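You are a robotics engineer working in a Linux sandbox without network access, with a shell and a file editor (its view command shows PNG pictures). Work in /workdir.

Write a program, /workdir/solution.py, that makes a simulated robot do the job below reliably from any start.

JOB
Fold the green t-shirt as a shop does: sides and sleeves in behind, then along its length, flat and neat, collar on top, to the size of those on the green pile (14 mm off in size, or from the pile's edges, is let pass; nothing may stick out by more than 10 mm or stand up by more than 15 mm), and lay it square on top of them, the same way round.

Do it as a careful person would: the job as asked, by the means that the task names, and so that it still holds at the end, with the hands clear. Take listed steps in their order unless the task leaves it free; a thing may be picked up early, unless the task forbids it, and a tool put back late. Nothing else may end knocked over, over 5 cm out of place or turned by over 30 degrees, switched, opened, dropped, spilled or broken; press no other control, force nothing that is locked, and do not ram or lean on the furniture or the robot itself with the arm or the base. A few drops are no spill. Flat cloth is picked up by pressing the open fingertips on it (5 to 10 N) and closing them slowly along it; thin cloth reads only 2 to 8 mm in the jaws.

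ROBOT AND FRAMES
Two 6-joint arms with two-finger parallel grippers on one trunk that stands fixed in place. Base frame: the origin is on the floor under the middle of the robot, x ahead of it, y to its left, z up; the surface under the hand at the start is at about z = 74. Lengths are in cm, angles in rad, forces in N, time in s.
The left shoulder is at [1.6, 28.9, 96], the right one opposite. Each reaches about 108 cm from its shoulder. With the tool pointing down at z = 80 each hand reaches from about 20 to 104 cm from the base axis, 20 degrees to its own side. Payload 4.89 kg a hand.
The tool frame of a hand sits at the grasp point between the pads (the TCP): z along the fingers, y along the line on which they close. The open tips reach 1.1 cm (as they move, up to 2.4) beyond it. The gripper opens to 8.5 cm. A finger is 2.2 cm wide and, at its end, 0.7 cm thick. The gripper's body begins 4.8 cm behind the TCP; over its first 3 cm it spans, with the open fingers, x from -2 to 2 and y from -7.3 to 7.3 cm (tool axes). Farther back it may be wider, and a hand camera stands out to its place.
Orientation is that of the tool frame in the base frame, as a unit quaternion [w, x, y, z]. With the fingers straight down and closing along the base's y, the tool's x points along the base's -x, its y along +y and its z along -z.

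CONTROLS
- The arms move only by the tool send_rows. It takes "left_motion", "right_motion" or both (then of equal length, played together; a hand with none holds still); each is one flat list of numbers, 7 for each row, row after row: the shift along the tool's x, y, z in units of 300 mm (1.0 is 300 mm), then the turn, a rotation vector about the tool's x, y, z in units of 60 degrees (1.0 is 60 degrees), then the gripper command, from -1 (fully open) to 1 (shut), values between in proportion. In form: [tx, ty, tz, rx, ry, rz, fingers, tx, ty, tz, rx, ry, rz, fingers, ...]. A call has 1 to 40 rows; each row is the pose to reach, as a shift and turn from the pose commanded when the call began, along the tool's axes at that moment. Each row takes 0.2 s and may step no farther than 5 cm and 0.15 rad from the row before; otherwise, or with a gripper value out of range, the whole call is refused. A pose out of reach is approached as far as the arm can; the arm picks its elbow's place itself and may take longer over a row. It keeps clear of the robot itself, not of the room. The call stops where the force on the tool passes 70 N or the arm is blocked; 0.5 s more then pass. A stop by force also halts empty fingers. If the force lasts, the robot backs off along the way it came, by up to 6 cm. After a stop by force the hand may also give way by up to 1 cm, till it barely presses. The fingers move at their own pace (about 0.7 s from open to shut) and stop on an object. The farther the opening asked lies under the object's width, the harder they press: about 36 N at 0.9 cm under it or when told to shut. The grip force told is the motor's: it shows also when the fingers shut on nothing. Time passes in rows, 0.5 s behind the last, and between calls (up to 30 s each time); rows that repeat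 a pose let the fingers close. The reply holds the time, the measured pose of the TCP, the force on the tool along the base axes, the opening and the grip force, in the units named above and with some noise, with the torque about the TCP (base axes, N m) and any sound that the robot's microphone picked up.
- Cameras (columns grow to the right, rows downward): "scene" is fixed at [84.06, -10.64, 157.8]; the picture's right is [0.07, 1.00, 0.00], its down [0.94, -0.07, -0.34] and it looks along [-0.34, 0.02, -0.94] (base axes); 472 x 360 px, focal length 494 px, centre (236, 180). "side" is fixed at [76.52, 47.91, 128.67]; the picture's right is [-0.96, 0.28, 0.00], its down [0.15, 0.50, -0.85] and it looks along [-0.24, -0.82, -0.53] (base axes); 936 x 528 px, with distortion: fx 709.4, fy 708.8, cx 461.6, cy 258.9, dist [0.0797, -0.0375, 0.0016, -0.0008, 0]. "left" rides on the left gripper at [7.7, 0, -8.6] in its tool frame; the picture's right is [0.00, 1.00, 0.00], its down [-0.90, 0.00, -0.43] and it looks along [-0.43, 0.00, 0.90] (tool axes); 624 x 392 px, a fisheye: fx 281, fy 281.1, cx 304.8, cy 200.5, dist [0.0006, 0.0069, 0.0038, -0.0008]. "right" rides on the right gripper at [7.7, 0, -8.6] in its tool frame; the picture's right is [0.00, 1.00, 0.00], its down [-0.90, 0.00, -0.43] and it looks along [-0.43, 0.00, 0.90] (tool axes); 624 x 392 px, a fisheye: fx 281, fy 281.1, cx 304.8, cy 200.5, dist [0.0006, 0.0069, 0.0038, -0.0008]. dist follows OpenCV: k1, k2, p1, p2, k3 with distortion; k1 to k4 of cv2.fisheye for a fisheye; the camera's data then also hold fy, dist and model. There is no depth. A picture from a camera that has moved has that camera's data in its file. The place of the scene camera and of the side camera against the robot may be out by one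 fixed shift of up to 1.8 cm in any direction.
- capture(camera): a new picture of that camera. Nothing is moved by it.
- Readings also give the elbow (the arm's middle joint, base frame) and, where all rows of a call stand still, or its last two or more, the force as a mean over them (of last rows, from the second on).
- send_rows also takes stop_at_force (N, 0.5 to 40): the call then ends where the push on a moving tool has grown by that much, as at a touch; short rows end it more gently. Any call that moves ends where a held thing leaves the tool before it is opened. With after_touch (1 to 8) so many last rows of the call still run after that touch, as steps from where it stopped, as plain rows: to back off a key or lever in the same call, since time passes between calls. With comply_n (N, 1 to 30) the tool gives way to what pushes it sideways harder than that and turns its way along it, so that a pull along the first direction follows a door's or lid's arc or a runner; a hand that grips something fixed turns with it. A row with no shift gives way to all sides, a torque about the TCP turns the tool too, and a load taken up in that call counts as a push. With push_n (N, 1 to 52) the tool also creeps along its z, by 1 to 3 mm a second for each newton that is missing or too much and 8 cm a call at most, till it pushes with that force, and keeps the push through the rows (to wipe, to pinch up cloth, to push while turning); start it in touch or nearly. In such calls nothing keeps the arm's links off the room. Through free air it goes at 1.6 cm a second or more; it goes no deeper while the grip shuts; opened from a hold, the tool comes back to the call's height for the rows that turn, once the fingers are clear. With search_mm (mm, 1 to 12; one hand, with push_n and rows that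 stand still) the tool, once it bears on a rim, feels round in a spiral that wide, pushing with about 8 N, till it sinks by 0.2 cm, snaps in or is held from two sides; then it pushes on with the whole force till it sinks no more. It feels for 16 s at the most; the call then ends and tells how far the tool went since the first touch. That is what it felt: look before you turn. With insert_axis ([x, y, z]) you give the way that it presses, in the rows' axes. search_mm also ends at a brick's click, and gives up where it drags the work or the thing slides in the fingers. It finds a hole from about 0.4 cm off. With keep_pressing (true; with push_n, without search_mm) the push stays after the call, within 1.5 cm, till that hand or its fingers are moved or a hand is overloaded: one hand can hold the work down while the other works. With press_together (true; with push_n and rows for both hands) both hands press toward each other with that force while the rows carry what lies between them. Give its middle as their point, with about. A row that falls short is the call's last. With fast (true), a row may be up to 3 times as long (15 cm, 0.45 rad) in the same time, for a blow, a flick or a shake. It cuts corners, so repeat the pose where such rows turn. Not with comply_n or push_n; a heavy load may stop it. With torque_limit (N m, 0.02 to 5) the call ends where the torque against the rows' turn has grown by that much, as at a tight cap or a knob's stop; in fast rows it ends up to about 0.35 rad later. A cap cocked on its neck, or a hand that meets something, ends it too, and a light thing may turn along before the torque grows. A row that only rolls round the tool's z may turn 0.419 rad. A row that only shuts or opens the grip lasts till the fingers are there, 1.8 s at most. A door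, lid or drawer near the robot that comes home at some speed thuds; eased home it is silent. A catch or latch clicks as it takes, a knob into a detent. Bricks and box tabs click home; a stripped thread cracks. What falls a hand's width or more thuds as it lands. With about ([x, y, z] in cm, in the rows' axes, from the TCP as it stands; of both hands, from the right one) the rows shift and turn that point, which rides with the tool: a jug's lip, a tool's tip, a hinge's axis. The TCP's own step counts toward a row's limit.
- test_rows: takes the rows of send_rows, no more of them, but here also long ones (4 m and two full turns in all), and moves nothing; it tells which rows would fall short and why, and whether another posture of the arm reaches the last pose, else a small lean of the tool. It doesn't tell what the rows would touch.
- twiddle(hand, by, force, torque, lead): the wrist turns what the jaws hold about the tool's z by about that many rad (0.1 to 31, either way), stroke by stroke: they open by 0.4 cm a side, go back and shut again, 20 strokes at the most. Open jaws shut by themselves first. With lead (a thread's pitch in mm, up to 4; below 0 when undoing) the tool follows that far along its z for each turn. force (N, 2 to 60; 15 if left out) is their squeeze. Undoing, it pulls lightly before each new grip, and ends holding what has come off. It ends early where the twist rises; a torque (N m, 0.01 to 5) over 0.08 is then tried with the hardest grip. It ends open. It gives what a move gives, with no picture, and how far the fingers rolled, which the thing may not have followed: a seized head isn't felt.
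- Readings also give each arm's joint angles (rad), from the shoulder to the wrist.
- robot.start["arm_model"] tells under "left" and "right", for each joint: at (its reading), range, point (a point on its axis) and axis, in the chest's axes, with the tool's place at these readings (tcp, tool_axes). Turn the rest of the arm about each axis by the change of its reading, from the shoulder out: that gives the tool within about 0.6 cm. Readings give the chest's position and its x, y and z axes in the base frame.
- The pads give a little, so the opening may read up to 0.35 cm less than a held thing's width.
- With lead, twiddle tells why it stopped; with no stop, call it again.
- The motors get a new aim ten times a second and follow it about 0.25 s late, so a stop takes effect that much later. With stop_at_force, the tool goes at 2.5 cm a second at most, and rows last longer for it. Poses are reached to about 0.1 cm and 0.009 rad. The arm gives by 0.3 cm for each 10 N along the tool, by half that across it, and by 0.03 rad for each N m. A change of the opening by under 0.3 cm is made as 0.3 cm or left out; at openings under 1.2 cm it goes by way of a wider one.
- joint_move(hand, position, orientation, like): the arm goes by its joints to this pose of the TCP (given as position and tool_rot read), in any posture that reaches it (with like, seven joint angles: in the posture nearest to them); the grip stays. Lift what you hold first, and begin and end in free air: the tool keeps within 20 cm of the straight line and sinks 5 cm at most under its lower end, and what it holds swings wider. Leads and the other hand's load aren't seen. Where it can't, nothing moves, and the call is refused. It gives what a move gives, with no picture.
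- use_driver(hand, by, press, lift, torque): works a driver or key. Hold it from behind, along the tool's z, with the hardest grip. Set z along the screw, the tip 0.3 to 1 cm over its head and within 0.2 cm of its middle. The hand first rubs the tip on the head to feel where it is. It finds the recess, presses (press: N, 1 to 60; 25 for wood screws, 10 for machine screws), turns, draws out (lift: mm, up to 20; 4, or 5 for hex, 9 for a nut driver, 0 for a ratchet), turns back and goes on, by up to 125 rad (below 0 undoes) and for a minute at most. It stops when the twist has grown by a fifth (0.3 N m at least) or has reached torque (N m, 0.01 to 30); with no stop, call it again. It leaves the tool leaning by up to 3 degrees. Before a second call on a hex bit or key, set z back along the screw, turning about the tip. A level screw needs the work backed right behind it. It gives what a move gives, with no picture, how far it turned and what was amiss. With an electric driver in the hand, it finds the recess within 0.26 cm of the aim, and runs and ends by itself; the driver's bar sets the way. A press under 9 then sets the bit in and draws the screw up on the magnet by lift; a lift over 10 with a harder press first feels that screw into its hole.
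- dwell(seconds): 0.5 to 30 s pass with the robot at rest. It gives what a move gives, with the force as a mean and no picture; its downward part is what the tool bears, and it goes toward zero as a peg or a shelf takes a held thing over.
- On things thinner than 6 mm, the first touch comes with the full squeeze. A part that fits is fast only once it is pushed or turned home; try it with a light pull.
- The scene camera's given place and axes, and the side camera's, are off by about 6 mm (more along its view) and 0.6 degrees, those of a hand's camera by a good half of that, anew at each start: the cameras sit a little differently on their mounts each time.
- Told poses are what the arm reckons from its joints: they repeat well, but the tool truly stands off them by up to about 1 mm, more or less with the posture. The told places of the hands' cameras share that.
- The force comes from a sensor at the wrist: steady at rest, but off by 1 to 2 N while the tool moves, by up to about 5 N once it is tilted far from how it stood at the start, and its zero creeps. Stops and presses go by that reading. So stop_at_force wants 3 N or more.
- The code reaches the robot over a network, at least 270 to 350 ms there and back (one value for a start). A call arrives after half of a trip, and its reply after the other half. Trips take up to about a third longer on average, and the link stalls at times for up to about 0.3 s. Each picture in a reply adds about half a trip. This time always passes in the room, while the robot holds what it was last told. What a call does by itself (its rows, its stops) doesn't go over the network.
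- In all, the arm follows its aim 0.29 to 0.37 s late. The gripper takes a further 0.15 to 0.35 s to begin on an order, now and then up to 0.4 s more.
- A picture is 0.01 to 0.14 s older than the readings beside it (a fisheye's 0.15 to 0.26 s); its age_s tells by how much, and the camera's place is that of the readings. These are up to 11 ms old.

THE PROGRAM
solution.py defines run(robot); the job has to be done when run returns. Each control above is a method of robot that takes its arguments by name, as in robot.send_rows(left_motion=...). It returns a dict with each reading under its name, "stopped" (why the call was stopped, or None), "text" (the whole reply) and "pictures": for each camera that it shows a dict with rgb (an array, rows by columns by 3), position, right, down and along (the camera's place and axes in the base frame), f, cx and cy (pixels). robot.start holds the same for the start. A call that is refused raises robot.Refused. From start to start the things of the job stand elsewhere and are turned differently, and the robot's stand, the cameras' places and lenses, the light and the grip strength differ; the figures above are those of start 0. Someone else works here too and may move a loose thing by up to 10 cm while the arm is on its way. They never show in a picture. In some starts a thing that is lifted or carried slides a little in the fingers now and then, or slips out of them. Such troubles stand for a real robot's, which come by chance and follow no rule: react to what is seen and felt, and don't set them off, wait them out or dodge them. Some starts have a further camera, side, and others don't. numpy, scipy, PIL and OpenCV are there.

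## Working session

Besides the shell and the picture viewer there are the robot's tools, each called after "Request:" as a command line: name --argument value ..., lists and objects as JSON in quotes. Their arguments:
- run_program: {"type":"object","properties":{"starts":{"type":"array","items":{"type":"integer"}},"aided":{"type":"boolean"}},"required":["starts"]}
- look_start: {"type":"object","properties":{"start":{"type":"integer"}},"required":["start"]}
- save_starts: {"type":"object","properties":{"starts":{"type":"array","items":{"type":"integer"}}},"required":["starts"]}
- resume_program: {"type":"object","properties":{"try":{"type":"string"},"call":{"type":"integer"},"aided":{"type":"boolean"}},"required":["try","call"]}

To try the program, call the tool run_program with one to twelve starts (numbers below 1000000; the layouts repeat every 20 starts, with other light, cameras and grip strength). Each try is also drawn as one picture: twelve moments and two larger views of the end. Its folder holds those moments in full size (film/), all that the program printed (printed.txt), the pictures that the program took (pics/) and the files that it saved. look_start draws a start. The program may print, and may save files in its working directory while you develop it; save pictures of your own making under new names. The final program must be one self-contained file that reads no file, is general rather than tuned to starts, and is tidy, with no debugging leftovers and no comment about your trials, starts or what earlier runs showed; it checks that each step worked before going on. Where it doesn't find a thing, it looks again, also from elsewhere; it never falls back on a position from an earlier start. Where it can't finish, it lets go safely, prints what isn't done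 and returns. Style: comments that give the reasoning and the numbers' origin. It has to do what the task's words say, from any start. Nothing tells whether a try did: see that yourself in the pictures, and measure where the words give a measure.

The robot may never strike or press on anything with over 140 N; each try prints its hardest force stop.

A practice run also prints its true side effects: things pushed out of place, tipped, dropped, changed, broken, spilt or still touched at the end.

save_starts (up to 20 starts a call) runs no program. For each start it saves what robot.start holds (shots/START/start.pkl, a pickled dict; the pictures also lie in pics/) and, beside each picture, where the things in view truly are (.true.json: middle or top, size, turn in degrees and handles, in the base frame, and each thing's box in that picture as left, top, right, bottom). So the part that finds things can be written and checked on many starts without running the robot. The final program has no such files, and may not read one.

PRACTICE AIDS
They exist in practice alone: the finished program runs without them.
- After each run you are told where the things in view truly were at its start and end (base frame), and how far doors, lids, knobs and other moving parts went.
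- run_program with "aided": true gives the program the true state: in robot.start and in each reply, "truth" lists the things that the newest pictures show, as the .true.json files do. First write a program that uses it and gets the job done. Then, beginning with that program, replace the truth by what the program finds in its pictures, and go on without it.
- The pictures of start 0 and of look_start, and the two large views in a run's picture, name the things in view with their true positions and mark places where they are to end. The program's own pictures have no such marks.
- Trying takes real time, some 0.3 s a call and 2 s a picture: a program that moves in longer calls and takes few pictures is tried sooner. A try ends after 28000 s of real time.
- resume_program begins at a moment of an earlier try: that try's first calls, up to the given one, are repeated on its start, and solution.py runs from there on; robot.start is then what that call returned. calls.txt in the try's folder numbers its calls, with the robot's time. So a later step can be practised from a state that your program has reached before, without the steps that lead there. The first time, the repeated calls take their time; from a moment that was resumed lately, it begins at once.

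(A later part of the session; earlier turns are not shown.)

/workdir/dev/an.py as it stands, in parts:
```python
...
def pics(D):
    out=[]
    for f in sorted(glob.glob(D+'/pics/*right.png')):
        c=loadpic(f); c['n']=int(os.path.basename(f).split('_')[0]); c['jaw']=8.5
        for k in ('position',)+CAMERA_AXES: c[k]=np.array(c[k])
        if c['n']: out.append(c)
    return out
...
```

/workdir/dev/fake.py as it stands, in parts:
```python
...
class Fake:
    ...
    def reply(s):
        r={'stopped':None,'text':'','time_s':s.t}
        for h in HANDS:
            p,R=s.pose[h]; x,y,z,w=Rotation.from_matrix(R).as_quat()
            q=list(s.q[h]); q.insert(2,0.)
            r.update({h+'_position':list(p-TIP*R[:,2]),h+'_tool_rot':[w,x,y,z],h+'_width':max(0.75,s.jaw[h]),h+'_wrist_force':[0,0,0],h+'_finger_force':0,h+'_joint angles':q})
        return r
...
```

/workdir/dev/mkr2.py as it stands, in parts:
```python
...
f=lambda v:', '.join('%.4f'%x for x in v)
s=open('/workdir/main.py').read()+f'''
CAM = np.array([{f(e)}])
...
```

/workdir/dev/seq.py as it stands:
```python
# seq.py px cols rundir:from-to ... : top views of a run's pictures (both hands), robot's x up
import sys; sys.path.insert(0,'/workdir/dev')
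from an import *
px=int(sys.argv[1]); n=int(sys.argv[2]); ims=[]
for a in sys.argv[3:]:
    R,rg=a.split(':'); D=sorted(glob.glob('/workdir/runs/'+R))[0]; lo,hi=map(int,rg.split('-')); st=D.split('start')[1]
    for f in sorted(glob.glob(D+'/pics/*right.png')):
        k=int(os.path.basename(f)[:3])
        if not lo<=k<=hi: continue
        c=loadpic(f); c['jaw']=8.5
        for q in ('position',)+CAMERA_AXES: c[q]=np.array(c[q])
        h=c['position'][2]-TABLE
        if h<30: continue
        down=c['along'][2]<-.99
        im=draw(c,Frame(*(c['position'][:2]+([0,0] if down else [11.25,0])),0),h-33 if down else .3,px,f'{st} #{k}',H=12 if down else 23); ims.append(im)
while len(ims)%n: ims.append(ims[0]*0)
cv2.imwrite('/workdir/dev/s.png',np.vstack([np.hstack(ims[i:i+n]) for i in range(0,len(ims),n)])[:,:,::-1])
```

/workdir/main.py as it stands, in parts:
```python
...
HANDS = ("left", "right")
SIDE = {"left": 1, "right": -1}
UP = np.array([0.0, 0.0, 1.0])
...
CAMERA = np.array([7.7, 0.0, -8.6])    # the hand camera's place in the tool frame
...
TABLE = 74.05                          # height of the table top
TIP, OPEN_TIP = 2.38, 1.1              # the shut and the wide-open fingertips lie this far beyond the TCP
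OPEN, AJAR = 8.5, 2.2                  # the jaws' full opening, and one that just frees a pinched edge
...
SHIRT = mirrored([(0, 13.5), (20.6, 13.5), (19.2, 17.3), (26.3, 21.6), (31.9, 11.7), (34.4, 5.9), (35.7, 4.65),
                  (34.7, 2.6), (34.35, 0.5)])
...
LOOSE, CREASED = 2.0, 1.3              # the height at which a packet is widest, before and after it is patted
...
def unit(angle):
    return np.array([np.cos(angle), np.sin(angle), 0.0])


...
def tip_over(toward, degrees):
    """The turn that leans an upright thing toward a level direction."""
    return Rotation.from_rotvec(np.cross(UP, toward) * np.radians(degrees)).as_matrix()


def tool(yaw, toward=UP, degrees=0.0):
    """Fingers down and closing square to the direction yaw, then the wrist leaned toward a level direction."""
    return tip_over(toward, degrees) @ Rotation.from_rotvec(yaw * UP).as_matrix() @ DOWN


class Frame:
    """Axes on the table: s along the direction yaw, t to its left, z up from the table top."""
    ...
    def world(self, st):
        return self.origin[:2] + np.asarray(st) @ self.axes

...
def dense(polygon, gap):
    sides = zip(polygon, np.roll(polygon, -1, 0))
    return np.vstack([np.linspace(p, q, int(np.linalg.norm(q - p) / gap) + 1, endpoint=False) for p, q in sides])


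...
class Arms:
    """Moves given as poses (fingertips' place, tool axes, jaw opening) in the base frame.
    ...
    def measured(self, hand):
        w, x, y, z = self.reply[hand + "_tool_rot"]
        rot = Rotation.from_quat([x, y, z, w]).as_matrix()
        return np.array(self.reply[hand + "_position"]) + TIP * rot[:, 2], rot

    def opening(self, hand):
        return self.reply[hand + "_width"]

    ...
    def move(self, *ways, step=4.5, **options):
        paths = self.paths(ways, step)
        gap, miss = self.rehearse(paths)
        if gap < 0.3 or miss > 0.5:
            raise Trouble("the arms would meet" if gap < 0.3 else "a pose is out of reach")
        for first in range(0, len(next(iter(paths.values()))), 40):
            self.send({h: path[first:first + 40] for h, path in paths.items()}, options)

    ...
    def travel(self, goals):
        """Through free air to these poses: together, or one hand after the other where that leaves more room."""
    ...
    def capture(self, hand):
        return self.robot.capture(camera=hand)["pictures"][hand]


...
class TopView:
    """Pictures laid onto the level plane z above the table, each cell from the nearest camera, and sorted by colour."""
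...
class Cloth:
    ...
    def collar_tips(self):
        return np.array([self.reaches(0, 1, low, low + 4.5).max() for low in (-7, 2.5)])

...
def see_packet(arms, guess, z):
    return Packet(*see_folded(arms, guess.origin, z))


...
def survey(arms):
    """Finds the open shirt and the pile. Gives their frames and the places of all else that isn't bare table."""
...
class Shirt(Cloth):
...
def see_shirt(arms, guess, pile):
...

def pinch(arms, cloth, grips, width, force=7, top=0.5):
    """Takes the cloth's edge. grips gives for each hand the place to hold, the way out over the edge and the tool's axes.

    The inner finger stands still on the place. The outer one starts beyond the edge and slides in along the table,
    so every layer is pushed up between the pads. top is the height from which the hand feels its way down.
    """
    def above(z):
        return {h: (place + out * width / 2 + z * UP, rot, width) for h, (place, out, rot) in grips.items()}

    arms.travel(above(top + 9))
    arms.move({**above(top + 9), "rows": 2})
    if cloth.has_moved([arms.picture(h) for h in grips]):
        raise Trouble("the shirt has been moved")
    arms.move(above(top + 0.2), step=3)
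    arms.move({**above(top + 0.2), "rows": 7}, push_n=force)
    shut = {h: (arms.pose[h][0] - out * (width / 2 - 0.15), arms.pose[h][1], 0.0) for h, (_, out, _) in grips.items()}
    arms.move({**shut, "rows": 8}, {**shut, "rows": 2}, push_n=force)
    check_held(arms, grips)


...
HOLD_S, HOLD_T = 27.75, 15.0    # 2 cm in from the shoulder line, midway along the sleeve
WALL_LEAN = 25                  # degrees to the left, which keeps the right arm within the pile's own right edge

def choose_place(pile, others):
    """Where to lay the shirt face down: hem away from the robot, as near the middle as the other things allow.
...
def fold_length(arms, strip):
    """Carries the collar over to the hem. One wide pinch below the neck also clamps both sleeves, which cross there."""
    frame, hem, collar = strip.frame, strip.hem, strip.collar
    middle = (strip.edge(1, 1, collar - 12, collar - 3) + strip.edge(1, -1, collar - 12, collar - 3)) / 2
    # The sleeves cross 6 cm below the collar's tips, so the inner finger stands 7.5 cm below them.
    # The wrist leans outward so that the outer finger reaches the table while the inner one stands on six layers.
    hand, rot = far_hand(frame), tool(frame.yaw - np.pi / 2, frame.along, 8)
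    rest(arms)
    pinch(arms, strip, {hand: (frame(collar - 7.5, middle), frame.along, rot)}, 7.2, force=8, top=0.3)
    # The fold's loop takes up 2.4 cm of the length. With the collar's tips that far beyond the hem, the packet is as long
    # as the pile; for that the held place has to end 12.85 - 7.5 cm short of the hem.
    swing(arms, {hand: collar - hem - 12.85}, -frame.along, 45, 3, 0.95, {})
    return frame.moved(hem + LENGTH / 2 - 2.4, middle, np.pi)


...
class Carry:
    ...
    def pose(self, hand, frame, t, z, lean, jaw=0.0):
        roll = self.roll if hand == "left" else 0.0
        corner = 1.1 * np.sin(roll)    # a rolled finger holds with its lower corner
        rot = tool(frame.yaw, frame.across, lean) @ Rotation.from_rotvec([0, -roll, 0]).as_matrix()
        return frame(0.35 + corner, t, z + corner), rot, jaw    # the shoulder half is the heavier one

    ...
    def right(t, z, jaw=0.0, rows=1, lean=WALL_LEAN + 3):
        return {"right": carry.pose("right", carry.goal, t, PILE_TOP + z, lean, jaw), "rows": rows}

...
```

View /workdir/dev/s.png

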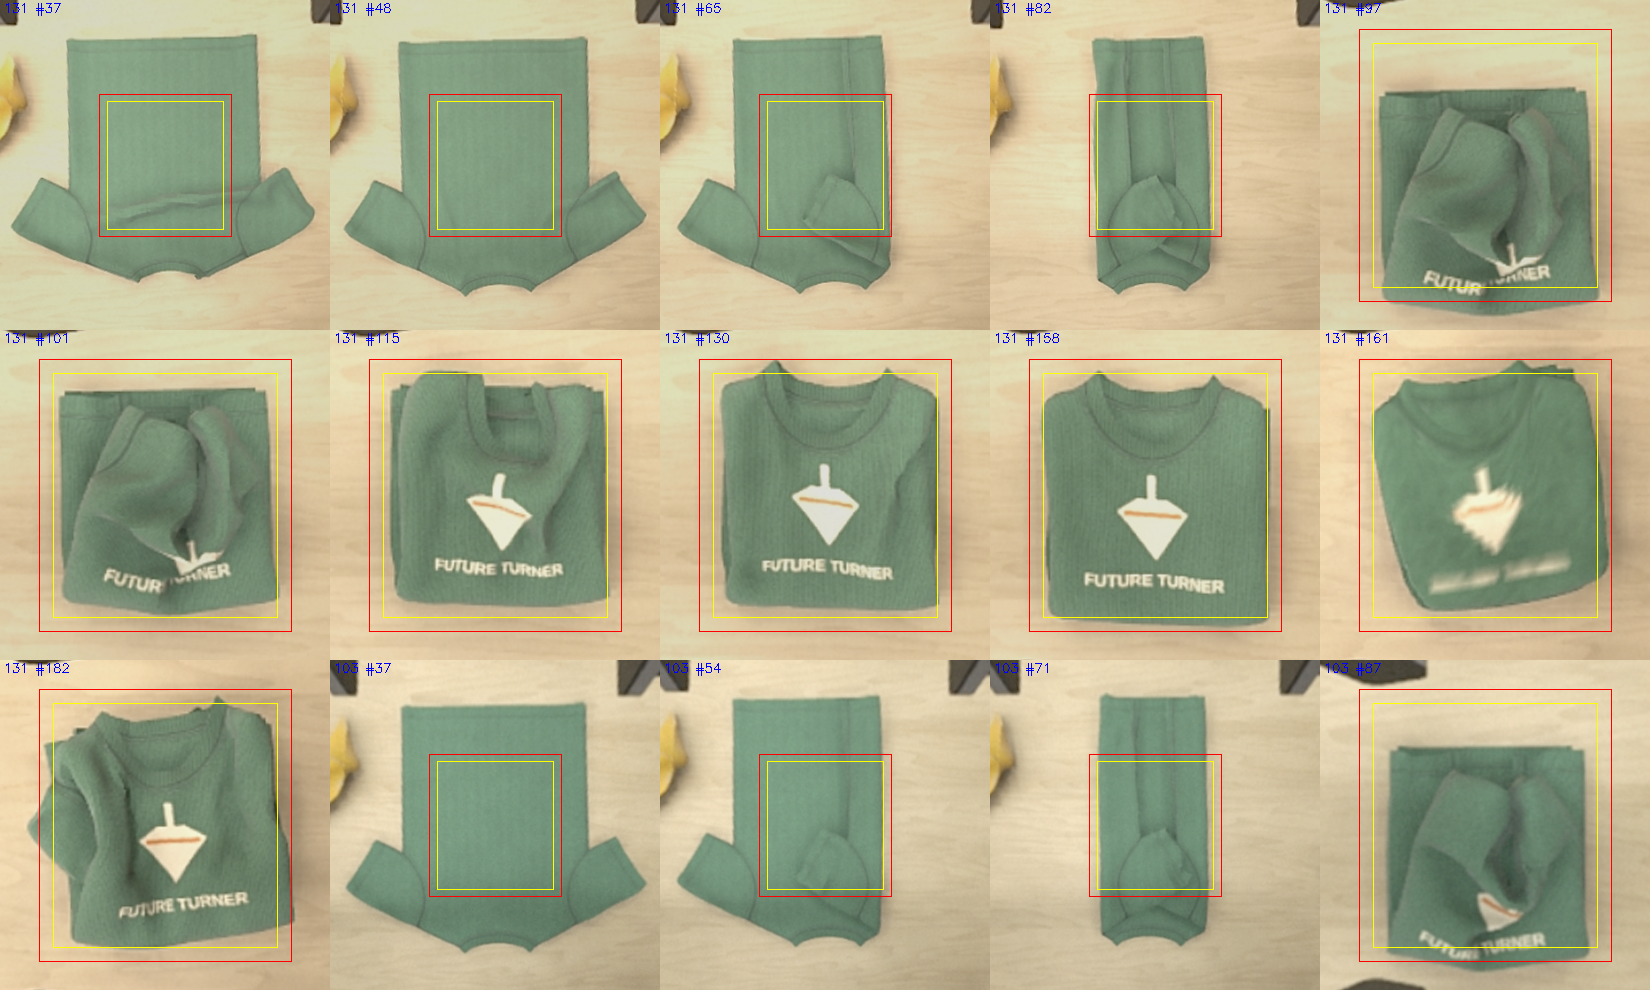

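```bash
cd /workdir; cat dev/tail_l.py; for d in runs/088_* runs/106_*; do python3 - $d <<'EOF'
import sys,glob,os,json
D=sys.argv[1]; fs=sorted(glob.glob(D+'/pics/*.json')); L=[(os.path.basename(f)[:-5],json.load(open(f))) for f in fs if 'true' not in f and '000' not in os.path.basename(f)]
i=next(i for i,(n,c) in enumerate(L) if c['along'][2]<-.99)
print(D[-3:],L[i-1][0][4:5],'%.1f'%L[i][1]['position'][1],end=' | ')
EOF
done
```

```text
COURSE = [(1.2, 0.5, 0.7, 1), (2.4, 0.5, 0.5, 2.5), (3.6, 0.4, 0.4, 4), (5, 0.4, 0.3, 5.5), (6.5, 0.5, 0.2, 7), (6.5, 10, 0.2, 7)]
OBS = True
STEP = 0.6
def let_go(arms, ways_out, course):
    def off(out, up, keep_lean, left=0, jaw=2.2):
        poses = {}
        for h, way in ways_out.items():
            tip, rot, _ = held[h]
            lean = Rotation.align_vectors([-UP], [rot[:, 2]])[0].as_rotvec()
            poses[h] = (tip + out * way + left * np.cross(UP, way) + up * UP, Rotation.from_rotvec((1 - keep_lean) * lean).as_matrix() @ rot, jaw)
        return poses
    held = dict(arms.pose); o = HANDS["left" in ways_out]
    ws = [[{**off(0, 0.4, 1), "rows": 2}, {**off(0, 0.4, 1), "rows": 3}]] + [[off(*c)] for c in COURSE]
    if not OBS:
        arms.move(*sum(ws[:-1], []), step=STEP); arms.move(*ws[-1]); return
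    for w in ws:
        arms.move(*w, step=2.5); arms.capture(o)
def rest(arms): pass
def run(robot):
    arms = Arms(robot); arms.camera_error["right"] = CAM
    strip = see_shirt(arms, Frame(72.5, FIRST.frame.origin[1], np.pi), PILE.frame)
    h = far_hand(strip.frame); o = HANDS[h == "left"]; d = unit(-SIDE[o] * np.pi / 2)
    arms.travel({x: resting(x) for x in HANDS})
    if OBS: arms.travel({o: (strip.frame(4, 0, 9) - 17 * d, tool(-SIDE[o] * np.pi / 2, -d, 40), OPEN)})
    frame = fold_length(arms, strip)
    see_packet(arms, frame, 2.0)
100 r -1.5 | 101 r 0.2 | 102 r 0.4 | 103 l 7.4 | 105 r 0.1 | 107 r 0.4 | 109 r -0.2 | 112 r -0.2 | 114 r -0.1 | 116 r -0.1 | 120 r -0.7 | 122 r -0.1 | 124 l 2.2 | 126 r 0.3 | 128 r 0.1 | 130 r -0.3 | 131 l 8.2 | 133 r 1.2 | 135 r 0.5 | 137 l 1.4 | 138 r 0.0 | 139 l 1.1 | 
```

```bash
cd /workdir; for d in 088_start103:54 106_start131:62 106_start124:54 106_start137:54 106_start130:54; do awk -v a=${d#*:} '$1>=a && $1<=a+12{if(p)printf "%.1f%s ",$2-p,($4=="capture"?"c":""); p=$2} END{print ""}' runs/${d%:*}/calls.txt; done
python3 - <<'EOF'
import sys; sys.path.insert(0,'dev')
from an import *
ims=[]
for D in ('runs/106_start131','runs/088_start103','runs/106_start124','runs/106_start133'):
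    P=iter(pics(D)); A=type('A',(),{})(); A.camera_error={'right':np.zeros(6)}
    M.look_from=lambda *a:next(P)
    sh,pile,oth=M.survey(A); pl=choose_place(pile,oth); print(D,pl)
    V=TopView(pics(D)[:2],(60,-5),(42,58),0.3,0.25); im=np.clip(V.rgb,0,255).astype(np.uint8)
    for pts,col in ((oth,(255,0,0)),(pl.world(dense(SHIRT,.2)),(0,0,255))):
        ij=np.round((pts-V.xy[0,0])/.25).astype(int); im[ij[:,0],ij[:,1]]=im[ij[:,0],ij[:,1]]//2+np.array(col,np.uint8)//2
    ims.append(im[::-1,::-1])
cv2.imwrite('dev/s.png',np.hstack(ims)[:,:,::-1])
EOF
```

```text
3.1 4.0 1.4 0.3c 1.8 2.4 3.0 5.7 2.8 3.8 1.3 0.3c 
3.3 4.1 1.4 0.3c 1.8 2.4 3.0 5.6 2.8 3.6 1.4 0.3c 
2.8 3.9 1.3 0.3c 1.8 2.3 2.9 5.8 2.7 3.6 1.3 0.3c 
2.9 4.2 1.4 0.3c 1.8 2.4 3.0 5.5 2.8 4.3 2.3 0.3c 
3.0 4.0 1.4 0.4c 1.9 2.4 3.0 5.7 3.0 1.8 1.4 0.4c 
runs/106_start131 (72.50, 8.00, -180.0 deg)
runs/088_start103 (72.50, 8.00, -180.0 deg)
runs/106_start124 (72.50, 2.00, -180.0 deg)
runs/106_start133 (72.50, 1.50, -180.0 deg)
```

View /workdir/dev/s.png

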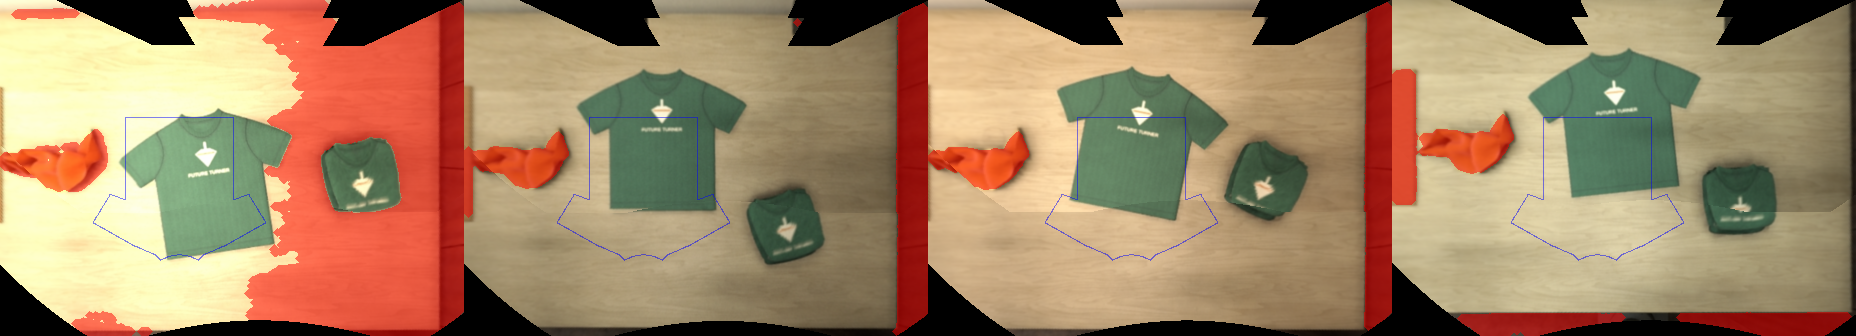

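```bash
cd /workdir; cat > dev/tail_l.py <<'EOF'

OBS = True
def run(robot):
    arms = Arms(robot); arms.camera_error["right"] = CAM
    h = min(HANDS, key=lambda h: arms.pose[h][0][2]); o = HANDS[h == "left"]; d = unit(-SIDE[o] * np.pi / 2); way = unit(0)
    tip, rot, w = arms.pose[h]; arms.pose[h] = (tip, rot, 0.0); print(tip, w, arms.reply[h + "_wrist_force"])
    def off(out, up, keep_lean, jaw=AJAR):
        lean = Rotation.align_vectors([-UP], [rot[:, 2]])[0].as_rotvec()
        return {h: (tip + out * way + up * UP, Rotation.from_rotvec((1 - keep_lean) * lean).as_matrix() @ rot, jaw)}
    arms.travel({o: (np.r_[tip[:2], TABLE + 9] - 19 * d, tool(-SIDE[o] * np.pi / 2, -d, 40), OPEN)}); arms.move({o: arms.pose[o], "rows": 2}); arms.capture(o)
    for w in (off(0, .4, 1), off(1.3, 1.7, .92), off(2.6, 3, .85), off(2.6, 5, .7), off(2.6, 7, .55), off(2.6, 10, .3)):
        arms.move(w, {**w, "rows": 2}, step=2.5); print(arms.opening(h), arms.reply[h + "_wrist_force"]); arms.capture(o)
    p = see_packet(arms, Frame(tip[0] - 3, tip[1], 0), LOOSE); print(p.length, p.collar_tips())
EOF
python3 dev/mkr2.py 106_start131 60 l
```

```text
0.0000, 0.0000, 0.0000, 0.0000, 0.0000 captures at calls [3, 6, 9, 12, 15, 18, 19, 28, 36, 39, 40, 49, 52, 53, 62, 66, 74, 77, 89, 101, 126, 129, 133, 134, 140, 147, 172, 183, 194, 205]
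```

Request:
resume_program --try "106_start131" --call 70

```text
start 131: the program ran to its end; ended at 182 s after 18 calls; force stops 0; side effects: none; picture: runs/107_start131/film.png
truly, at the start (base frame, cm): green t-shirt middle [57.2, 0.2, 74.2], its own corners (two of the hem, then the upper outer ends) [[37.2, 10.9, 74.2], [41.1, -15.7, 74.4], [68.9, -19.2, 74.3], [62.8, 22.2, 74.3]], the middle of its top edge [73.1, 2.6, 74.2], 100% lying open; duster middle [61.2, 38.0, 75.8], its own corners [[58.7, 49.2, 74.5], [60.5, 39.5, 74.1], [70.2, 29.5, 74.8], [55.1, 40.9, 74.3]], 25% lying open; folded green t-shirt middle [58.6, -36.1, 77.0], turned -80.0 degrees; folded green t-shirt middle [58.3, -35.2, 75.0], turned -82.0 degrees
truly, at the end (base frame, cm): green t-shirt middle [63.4, 7.9, 75.6], its own corners (two of the hem, then the upper outer ends) [[71.3, 11.6, 75.1], [71.1, 5.4, 75.2], [65.3, 11.5, 76.2], [67.1, 4.7, 75.4]], the middle of its top edge [69.1, 8.2, 76.5], 27% lying open; duster middle [61.2, 38.0, 75.8], its own corners [[58.7, 49.2, 74.5], [60.5, 39.5, 74.1], [70.2, 29.5, 74.8], [55.1, 40.9, 74.3]], 25% lying open
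[66.91894764  8.15727902 77.23634137] 0.39 [-0.8, -0.6, 0.9]
2.19 [-1.4, -0.4, -0.1]
2.19 [-1.4, -0.3, 0.0]
2.19 [-1.1, -0.5, 0.2]
2.19 [-1.0, -0.7, 0.0]
2.19 [-0.6, -0.4, -0.3]
2.19 [-0.8, -0.2, -0.3]
16.024995428127667 [8.0037791  8.02121633]
```

```bash
cd /workdir; R=107 python3 dev/zs.py 4 400 10 '^(09[3-9]|1..)_right' 66,8,78
```

```text
(no output)
```

View /workdir/dev/s.png

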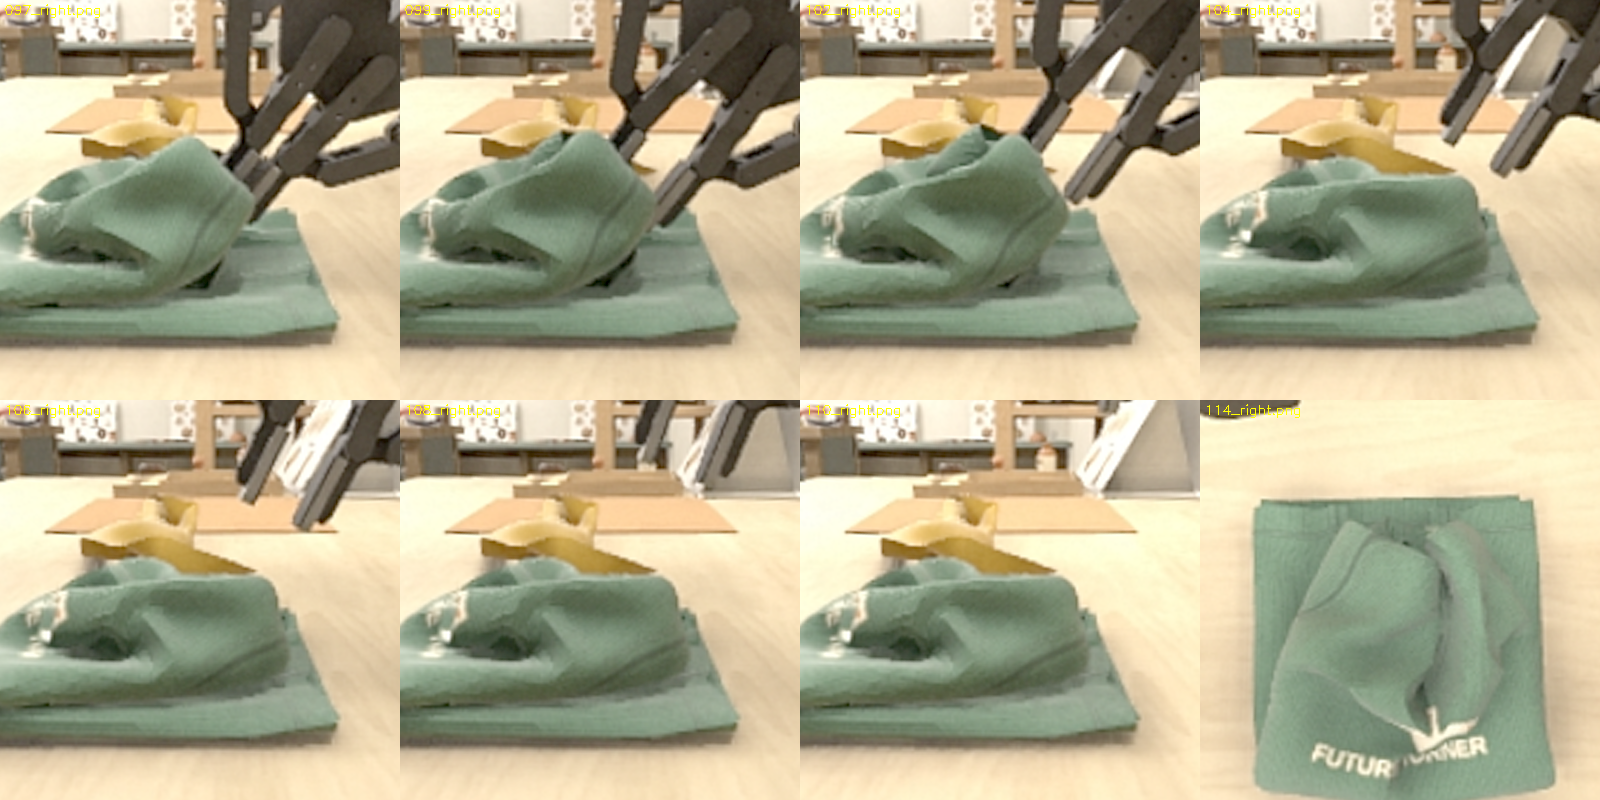

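```bash
cd /workdir; cat > dev/tail_l.py <<'EOF'

def run(robot):
    arms = Arms(robot); arms.camera_error["right"] = CAM
    h = min(HANDS, key=lambda h: arms.pose[h][0][2]); o = HANDS[h == "left"]; d = unit(-SIDE[o] * np.pi / 2); way = unit(0)
    tip, rot, w = arms.pose[h]; arms.pose[h] = (tip - 0.4 * UP, rot, 0.0); print(tip, w, arms.reply[h + "_wrist_force"])
    arms.travel({o: (np.r_[tip[0] + 8, tip[1], TABLE + 11] - 24 * d, tool(-SIDE[o] * np.pi / 2, -d, 45), OPEN)}); arms.move({o: arms.pose[o], "rows": 2}); arms.capture(o); arms.capture(h)
    travel = 22.5
    for f in np.arange(1, 9) / 8:
        late = max(0.0, (f - 0.3) / 0.7); height = 3 * f + (0.95 * travel / 2 + 0.5) * np.sin(f * np.pi)
        w = {h: (np.r_[tip[:2], TABLE + height] + way * travel * (1 - np.cos(f * np.pi)) / 2, tip_over(way, 45 * late) @ rot, 0.0)}
        arms.move(w, step=2); print(arms.opening(h), end=" "); arms.capture(o)
EOF
python3 dev/mkr2.py 106_start131 60 l >/dev/null
```

```text
(no output)
```

Request:
resume_program --try "106_start131" --call 69

```text
start 131: the program ran to its end; ended at 175 s after 20 calls; force stops 0; side effects: fair tee is still touched; picture: runs/108_start131/film.png
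truly, at the start (base frame, cm): green t-shirt middle [57.2, 0.2, 74.2], its own corners (two of the hem, then the upper outer ends) [[37.2, 10.9, 74.2], [41.1, -15.7, 74.4], [68.9, -19.2, 74.3], [62.8, 22.2, 74.3]], the middle of its top edge [73.1, 2.6, 74.2], 100% lying open; duster middle [61.2, 38.0, 75.8], its own corners [[58.7, 49.2, 74.5], [60.5, 39.5, 74.1], [70.2, 29.5, 74.8], [55.1, 40.9, 74.3]], 25% lying open; folded green t-shirt middle [58.6, -36.1, 77.0], turned -80.0 degrees; folded green t-shirt middle [58.3, -35.2, 75.0], turned -82.0 degrees
truly, at the end (base frame, cm): green t-shirt middle [63.1, 7.7, 75.8], its own corners (two of the hem, then the upper outer ends) [[71.3, 11.6, 75.1], [71.1, 5.3, 75.3], [65.3, 11.1, 76.0], [67.3, 4.1, 75.7]], the middle of its top edge [67.1, 8.2, 77.4], 27% lying open; folded green t-shirt middle [58.6, -36.1, 77.0], turned -80.0 degrees; folded green t-shirt middle [58.3, -35.2, 75.0], turned -82.0 degrees; duster middle [61.2, 38.0, 75.8], its own corners [[58.7, 49.2, 74.5], [60.5, 39.5, 74.1], [70.2, 29.5, 74.8], [55.1, 40.9, 74.3]], 25% lying open
[44.62588028  7.69320687 74.52111517] 0.45 [-1.8, 0.0, 7.0]
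0.45 0.45 0.45 0.45 0.45 0.45 0.45 0.39
```

Request:
resume_program --try "106_start124" --call 61

```text
start 124: the program ran to its end; ended at 156 s after 20 calls; force stops 0; side effects: fair tee is still touched; picture: runs/109_start124/film.png
truly, at the start (base frame, cm): green t-shirt middle [67.1, 0.3, 74.2], its own corners (two of the hem, then the upper outer ends) [[51.9, 17.1, 74.2], [46.7, -9.3, 74.4], [71.7, -21.9, 74.3], [79.8, 19.1, 74.3]], the middle of its top edge [82.9, -2.8, 74.2], 100% lying open; folded green t-shirt middle [57.0, -31.3, 77.0], turned -115.0 degrees; duster middle [61.2, 38.0, 75.8], its own corners [[58.7, 49.2, 74.5], [60.5, 39.5, 74.1], [70.2, 29.5, 74.8], [55.1, 40.9, 74.3]], 25% lying open; folded green t-shirt middle [56.7, -31.2, 75.0], turned -118.0 degrees
truly, at the end (base frame, cm): green t-shirt middle [63.5, 1.9, 75.8], its own corners (two of the hem, then the upper outer ends) [[71.6, 4.8, 75.1], [71.7, -1.0, 75.1], [65.2, 6.6, 76.0], [67.3, -1.4, 75.3]], the middle of its top edge [66.8, 1.6, 77.4], 26% lying open; folded green t-shirt middle [57.0, -31.3, 77.0], turned -115.0 degrees; folded green t-shirt middle [56.7, -31.2, 75.0], turned -118.0 degrees; duster middle [61.2, 38.0, 75.8], its own corners [[58.7, 49.2, 74.5], [60.5, 39.5, 74.1], [70.2, 29.5, 74.8], [55.1, 40.9, 74.3]], 25% lying open
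[44.31237521  1.83641971 74.49059141] 0.61 [-1.7, 0.4, 7.1]
0.49 0.49 0.49 0.49 0.49 0.49 0.49 0.49
```

```bash
cd /workdir; cat > /tmp/v.py <<'EOF'
import subprocess,cv2,numpy as np,os,glob
out=[]
for R,y in (('108',8),('109',1.8)):
    fs=[os.path.basename(f) for f in sorted(glob.glob(f'runs/{R}*/pics/*right.png')) if not os.path.basename(f).startswith('000')]
    fs=fs[-9:]; sel=[fs[i] for i in (0,2,4,5,6,8)]
    pts=[f'{x},{y},{z}' for x,z in ((46,76),(48,80),(55,83),(59,82),(62,80),(66,78))]
    subprocess.run(['python3','dev/zs.py','6','310','8','|'.join(sel)]+pts,env={**os.environ,'R':R}); out.append(cv2.imread('dev/s.png'))
cv2.imwrite('dev/s.png',np.vstack(out))
EOF
python3 /tmp/v.py
```

```text
(no output)
```

View /workdir/dev/s.png

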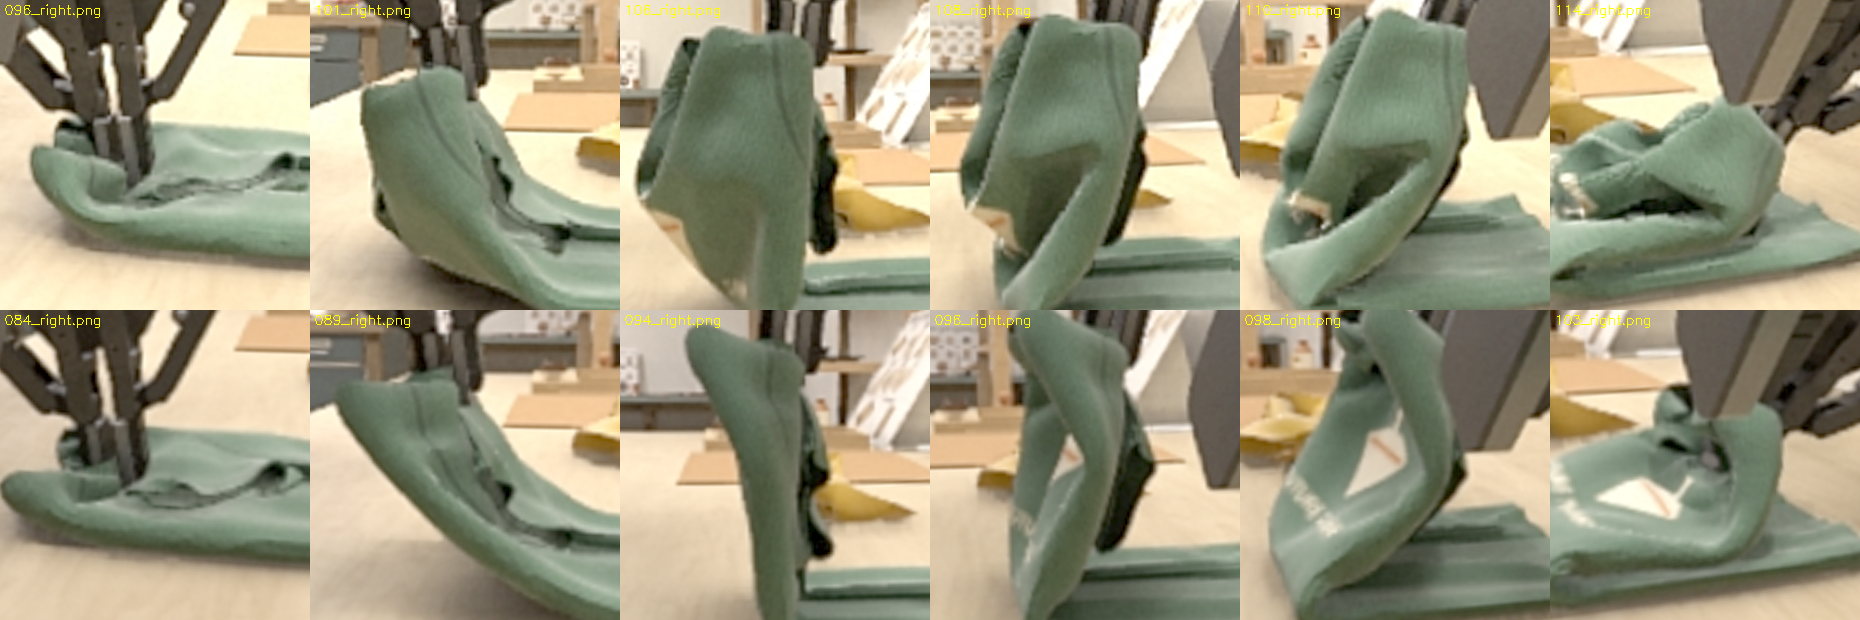

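```bash
cd /workdir; cat > /tmp/p.py <<'EOF'
s=open('/workdir/main.py').read()
def rep(a,b):
    global s
    assert s.count(a)==1,(s.count(a),a)
    s=s.replace(a,b)
rep('''def pinch(arms, cloth, grips, width, force=7, top=0.5):''','''def pinch(arms, cloth, grips, width, force=7, top=0.5, rock=0):''')
rep('''    so every layer is pushed up between the pads. top is the height from which the hand feels its way down.
''','''    so every layer is pushed up between the pads. top is the height from which the hand feels its way down, and rock
    how much farther the wrist leans outward while the jaws close.
''')
rep('''    shut = {h: (arms.pose[h][0] - out * (width / 2 - 0.15), arms.pose[h][1], 0.0) for h, (_, out, _) in grips.items()}
    arms.move({**shut, "rows": 8}, {**shut, "rows": 2}, push_n=force)
''','''    arms.move(closing(0.5, 4), closing(1, 4), closing(1, 2), push_n=force)
''')
rep('''    arms.travel(above(top + 9))
''','''    def closing(part, rows):
        return {"rows": rows, **{h: (arms.pose[h][0] - out * part * (width / 2 - 0.15), tip_over(out, rock) @ arms.pose[h][1],
                                     (1 - part) * width) for h, (_, out, _) in grips.items()}}

    arms.travel(above(top + 9))
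''')
rep("7.2, force=8, top=0.3)","7.2, force=8, top=0.3, rock=ROCK)")
rep("-frame.along, 45, 3, 0.95, {})","-frame.along, 45 + ROCK, 3, 0.95, {})")
rep("WALL_LEAN = 25 ","ROCK = 7\nWALL_LEAN = 25 ")
open('/workdir/main.py','w').write(s)
EOF
python3 /tmp/p.py; cat > dev/tail_l.py <<'EOF'

_ch = check_held
def check_held(arms, hands):
    print("jaws", [arms.opening(h) for h in hands], [round(arms.measured(h)[0][2] - TABLE, 2) for h in hands]); _ch(arms, hands)
def run(robot):
    arms = Arms(robot); arms.camera_error["right"] = CAM
    tip, rot = arms.measured("right"); eye = tip - TIP * rot[:, 2] + rot @ CAMERA
    strip = see_shirt(arms, Frame(eye[0] + 11.25 + 18, eye[1], np.pi), PILE.frame)
    p = see_packet(arms, fold_length(arms, strip), LOOSE); print("%.1f x %.1f" % (p.length, p.width), p.collar_tips())
EOF
python3 dev/mkr2.py 106_start131 60 truth l >/dev/null
```

```text
(no output)
```

Request:
resume_program --try "106_start131" --call 61 --aided true

```text
start 131: the program ran to its end; ended at 169 s after 15 calls; force stops 0; side effects: none; picture: runs/110_start131/film.png
truly, at the start (base frame, cm): green t-shirt middle [57.2, 0.2, 74.2], its own corners (two of the hem, then the upper outer ends) [[37.2, 10.9, 74.2], [41.1, -15.7, 74.4], [68.9, -19.2, 74.3], [62.8, 22.2, 74.3]], the middle of its top edge [73.1, 2.6, 74.2], 100% lying open; duster middle [61.2, 38.0, 75.8], its own corners [[58.7, 49.2, 74.5], [60.5, 39.5, 74.1], [70.2, 29.5, 74.8], [55.1, 40.9, 74.3]], 25% lying open; folded green t-shirt middle [58.6, -36.1, 77.0], turned -80.0 degrees; folded green t-shirt middle [58.3, -35.2, 75.0], turned -82.0 degrees
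truly, at the end (base frame, cm): green t-shirt middle [63.4, 8.0, 75.6], its own corners (two of the hem, then the upper outer ends) [[71.6, 11.5, 75.1], [71.5, 5.4, 75.3], [65.2, 11.8, 76.3], [67.4, 5.0, 74.9]], the middle of its top edge [68.2, 8.8, 76.6], 28% lying open; duster middle [61.2, 38.0, 75.8], its own corners [[58.7, 49.2, 74.5], [60.5, 39.5, 74.1], [70.2, 29.5, 74.8], [55.1, 40.9, 74.3]], 25% lying open
jaws [0.48] [np.float64(0.44)]
    top 5.8516.2 x 15.0 [8.12436507 8.10806795]
```

```bash
cd /workdir; python3 dev/mkr2.py 088_start103 53 truth l >/dev/null
```

```text
(no output)
```

Request:
resume_program --try "088_start103" --call 53 --aided true

```text
start 103: the program ran to its end; ended at 153 s after 15 calls; force stops 0; side effects: none; picture: runs/111_start103/film.png
truly, at the start (base frame, cm): green t-shirt middle [67.7, 3.4, 74.2], its own corners (two of the hem, then the upper outer ends) [[49.3, 16.6, 74.2], [49.6, -10.3, 74.4], [76.7, -17.4, 74.3], [76.2, 24.4, 74.3]], the middle of its top edge [83.7, 3.6, 74.2], 100% lying open; folded green t-shirt middle [45.8, -27.3, 77.0], turned -73.0 degrees; folded green t-shirt middle [45.4, -26.5, 75.0], turned -75.0 degrees; duster middle [61.2, 38.0, 75.8], its own corners [[58.7, 49.2, 74.5], [60.5, 39.5, 74.1], [70.2, 29.5, 74.8], [55.1, 40.9, 74.3]], 25% lying open
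truly, at the end (base frame, cm): green t-shirt middle [64.1, 7.5, 75.3], its own corners (two of the hem, then the upper outer ends) [[71.8, 10.1, 75.0], [71.7, 4.5, 75.1], [65.7, 11.4, 75.9], [66.5, 2.6, 75.3]], the middle of its top edge [72.7, 8.2, 74.8], 28% lying open; duster middle [61.2, 38.0, 75.8], its own corners [[58.7, 49.2, 74.5], [60.5, 39.5, 74.1], [70.2, 29.5, 74.8], [55.1, 40.9, 74.3]], 25% lying open
jaws [0.44] [np.float64(0.42)]
    top 3.5517.2 x 15.0 [8.2491119 8.9548968]
```

```bash
cd /workdir; python3 dev/mkr2.py 088_start109 53 truth l >/dev/null
```

```text
(no output)
```

Request:
resume_program --try "088_start109" --call 53 --aided true

```text
start 109: the program ran to its end; ended at 156 s after 15 calls; force stops 0; side effects: none; picture: runs/112_start109/film.png
truly, at the start (base frame, cm): green t-shirt middle [68.9, 2.0, 74.2], its own corners (two of the hem, then the upper outer ends) [[49.9, 14.4, 74.2], [51.5, -12.5, 74.4], [78.8, -18.3, 74.3], [76.4, 23.4, 74.3]], the middle of its top edge [84.9, 3.0, 74.2], 100% lying open; duster middle [61.2, 38.1, 75.8], its own corners [[58.7, 49.2, 74.5], [60.5, 39.6, 74.1], [70.1, 29.6, 74.8], [55.1, 40.9, 74.3]], 25% lying open; folded green t-shirt middle [60.8, -38.2, 77.0], turned -58.0 degrees; folded green t-shirt middle [60.2, -38.0, 75.0], turned -60.0 degrees
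truly, at the end (base frame, cm): green t-shirt middle [64.1, -0.2, 75.7], its own corners (two of the hem, then the upper outer ends) [[71.3, 2.6, 75.0], [71.4, -2.6, 75.3], [67.0, 3.9, 75.7], [69.2, -3.8, 75.3]], the middle of its top edge [68.8, 0.4, 75.7], 25% lying open; duster middle [61.2, 38.1, 75.8], its own corners [[58.7, 49.2, 74.5], [60.5, 39.6, 74.1], [70.1, 29.6, 74.8], [55.1, 40.9, 74.3]], 25% lying open
jaws [0.56] [np.float64(0.49)]
    top 6.4515.4 x 14.7 [7.81129917 7.59861668]
```

```bash
cd /workdir; ls runs | tail -5; diff dev/main_106.py main.py; python3 dev/seq.py 400 3 '110_*:90-200' '111_*:80-200' '112_*:80-200'
```

```text
108_start131
109_start124
110_start131
111_start103
112_start109
618c618
< def pinch(arms, cloth, grips, width, force=7, top=0.5):
---
> def pinch(arms, cloth, grips, width, force=7, top=0.5, rock=0):
622c622,623
<     so every layer is pushed up between the pads. top is the height from which the hand feels its way down.
---
>     so every layer is pushed up between the pads. top is the height from which the hand feels its way down, and rock
>     how much farther the wrist leans outward while the jaws close.
626a628,631
>     def closing(part, rows):
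>         return {"rows": rows, **{h: (arms.pose[h][0] - out * part * (width / 2 - 0.15), tip_over(out, rock) @ arms.pose[h][1],
>                                      (1 - part) * width) for h, (_, out, _) in grips.items()}}
> 
633,634c638
<     shut = {h: (arms.pose[h][0] - out * (width / 2 - 0.15), arms.pose[h][1], 0.0) for h, (_, out, _) in grips.items()}
<     arms.move({**shut, "rows": 8}, {**shut, "rows": 2}, push_n=force)
---
>     arms.move(closing(0.5, 4), closing(1, 4), closing(1, 2), push_n=force)
705a710
> ROCK = 7
795c800
<     pinch(arms, strip, {hand: (frame(collar - 7.5, middle), frame.along, rot)}, 7.2, force=8, top=0.3)
---
>     pinch(arms, strip, {hand: (frame(collar - 7.5, middle), frame.along, rot)}, 7.2, force=8, top=0.3, rock=ROCK)
798c803
<     swing(arms, {hand: collar - hem - 12.85}, -frame.along, 45, 3, 0.95, {})
---
>     swing(arms, {hand: collar - hem - 12.85}, -frame.along, 45 + ROCK, 3, 0.95, {})
```

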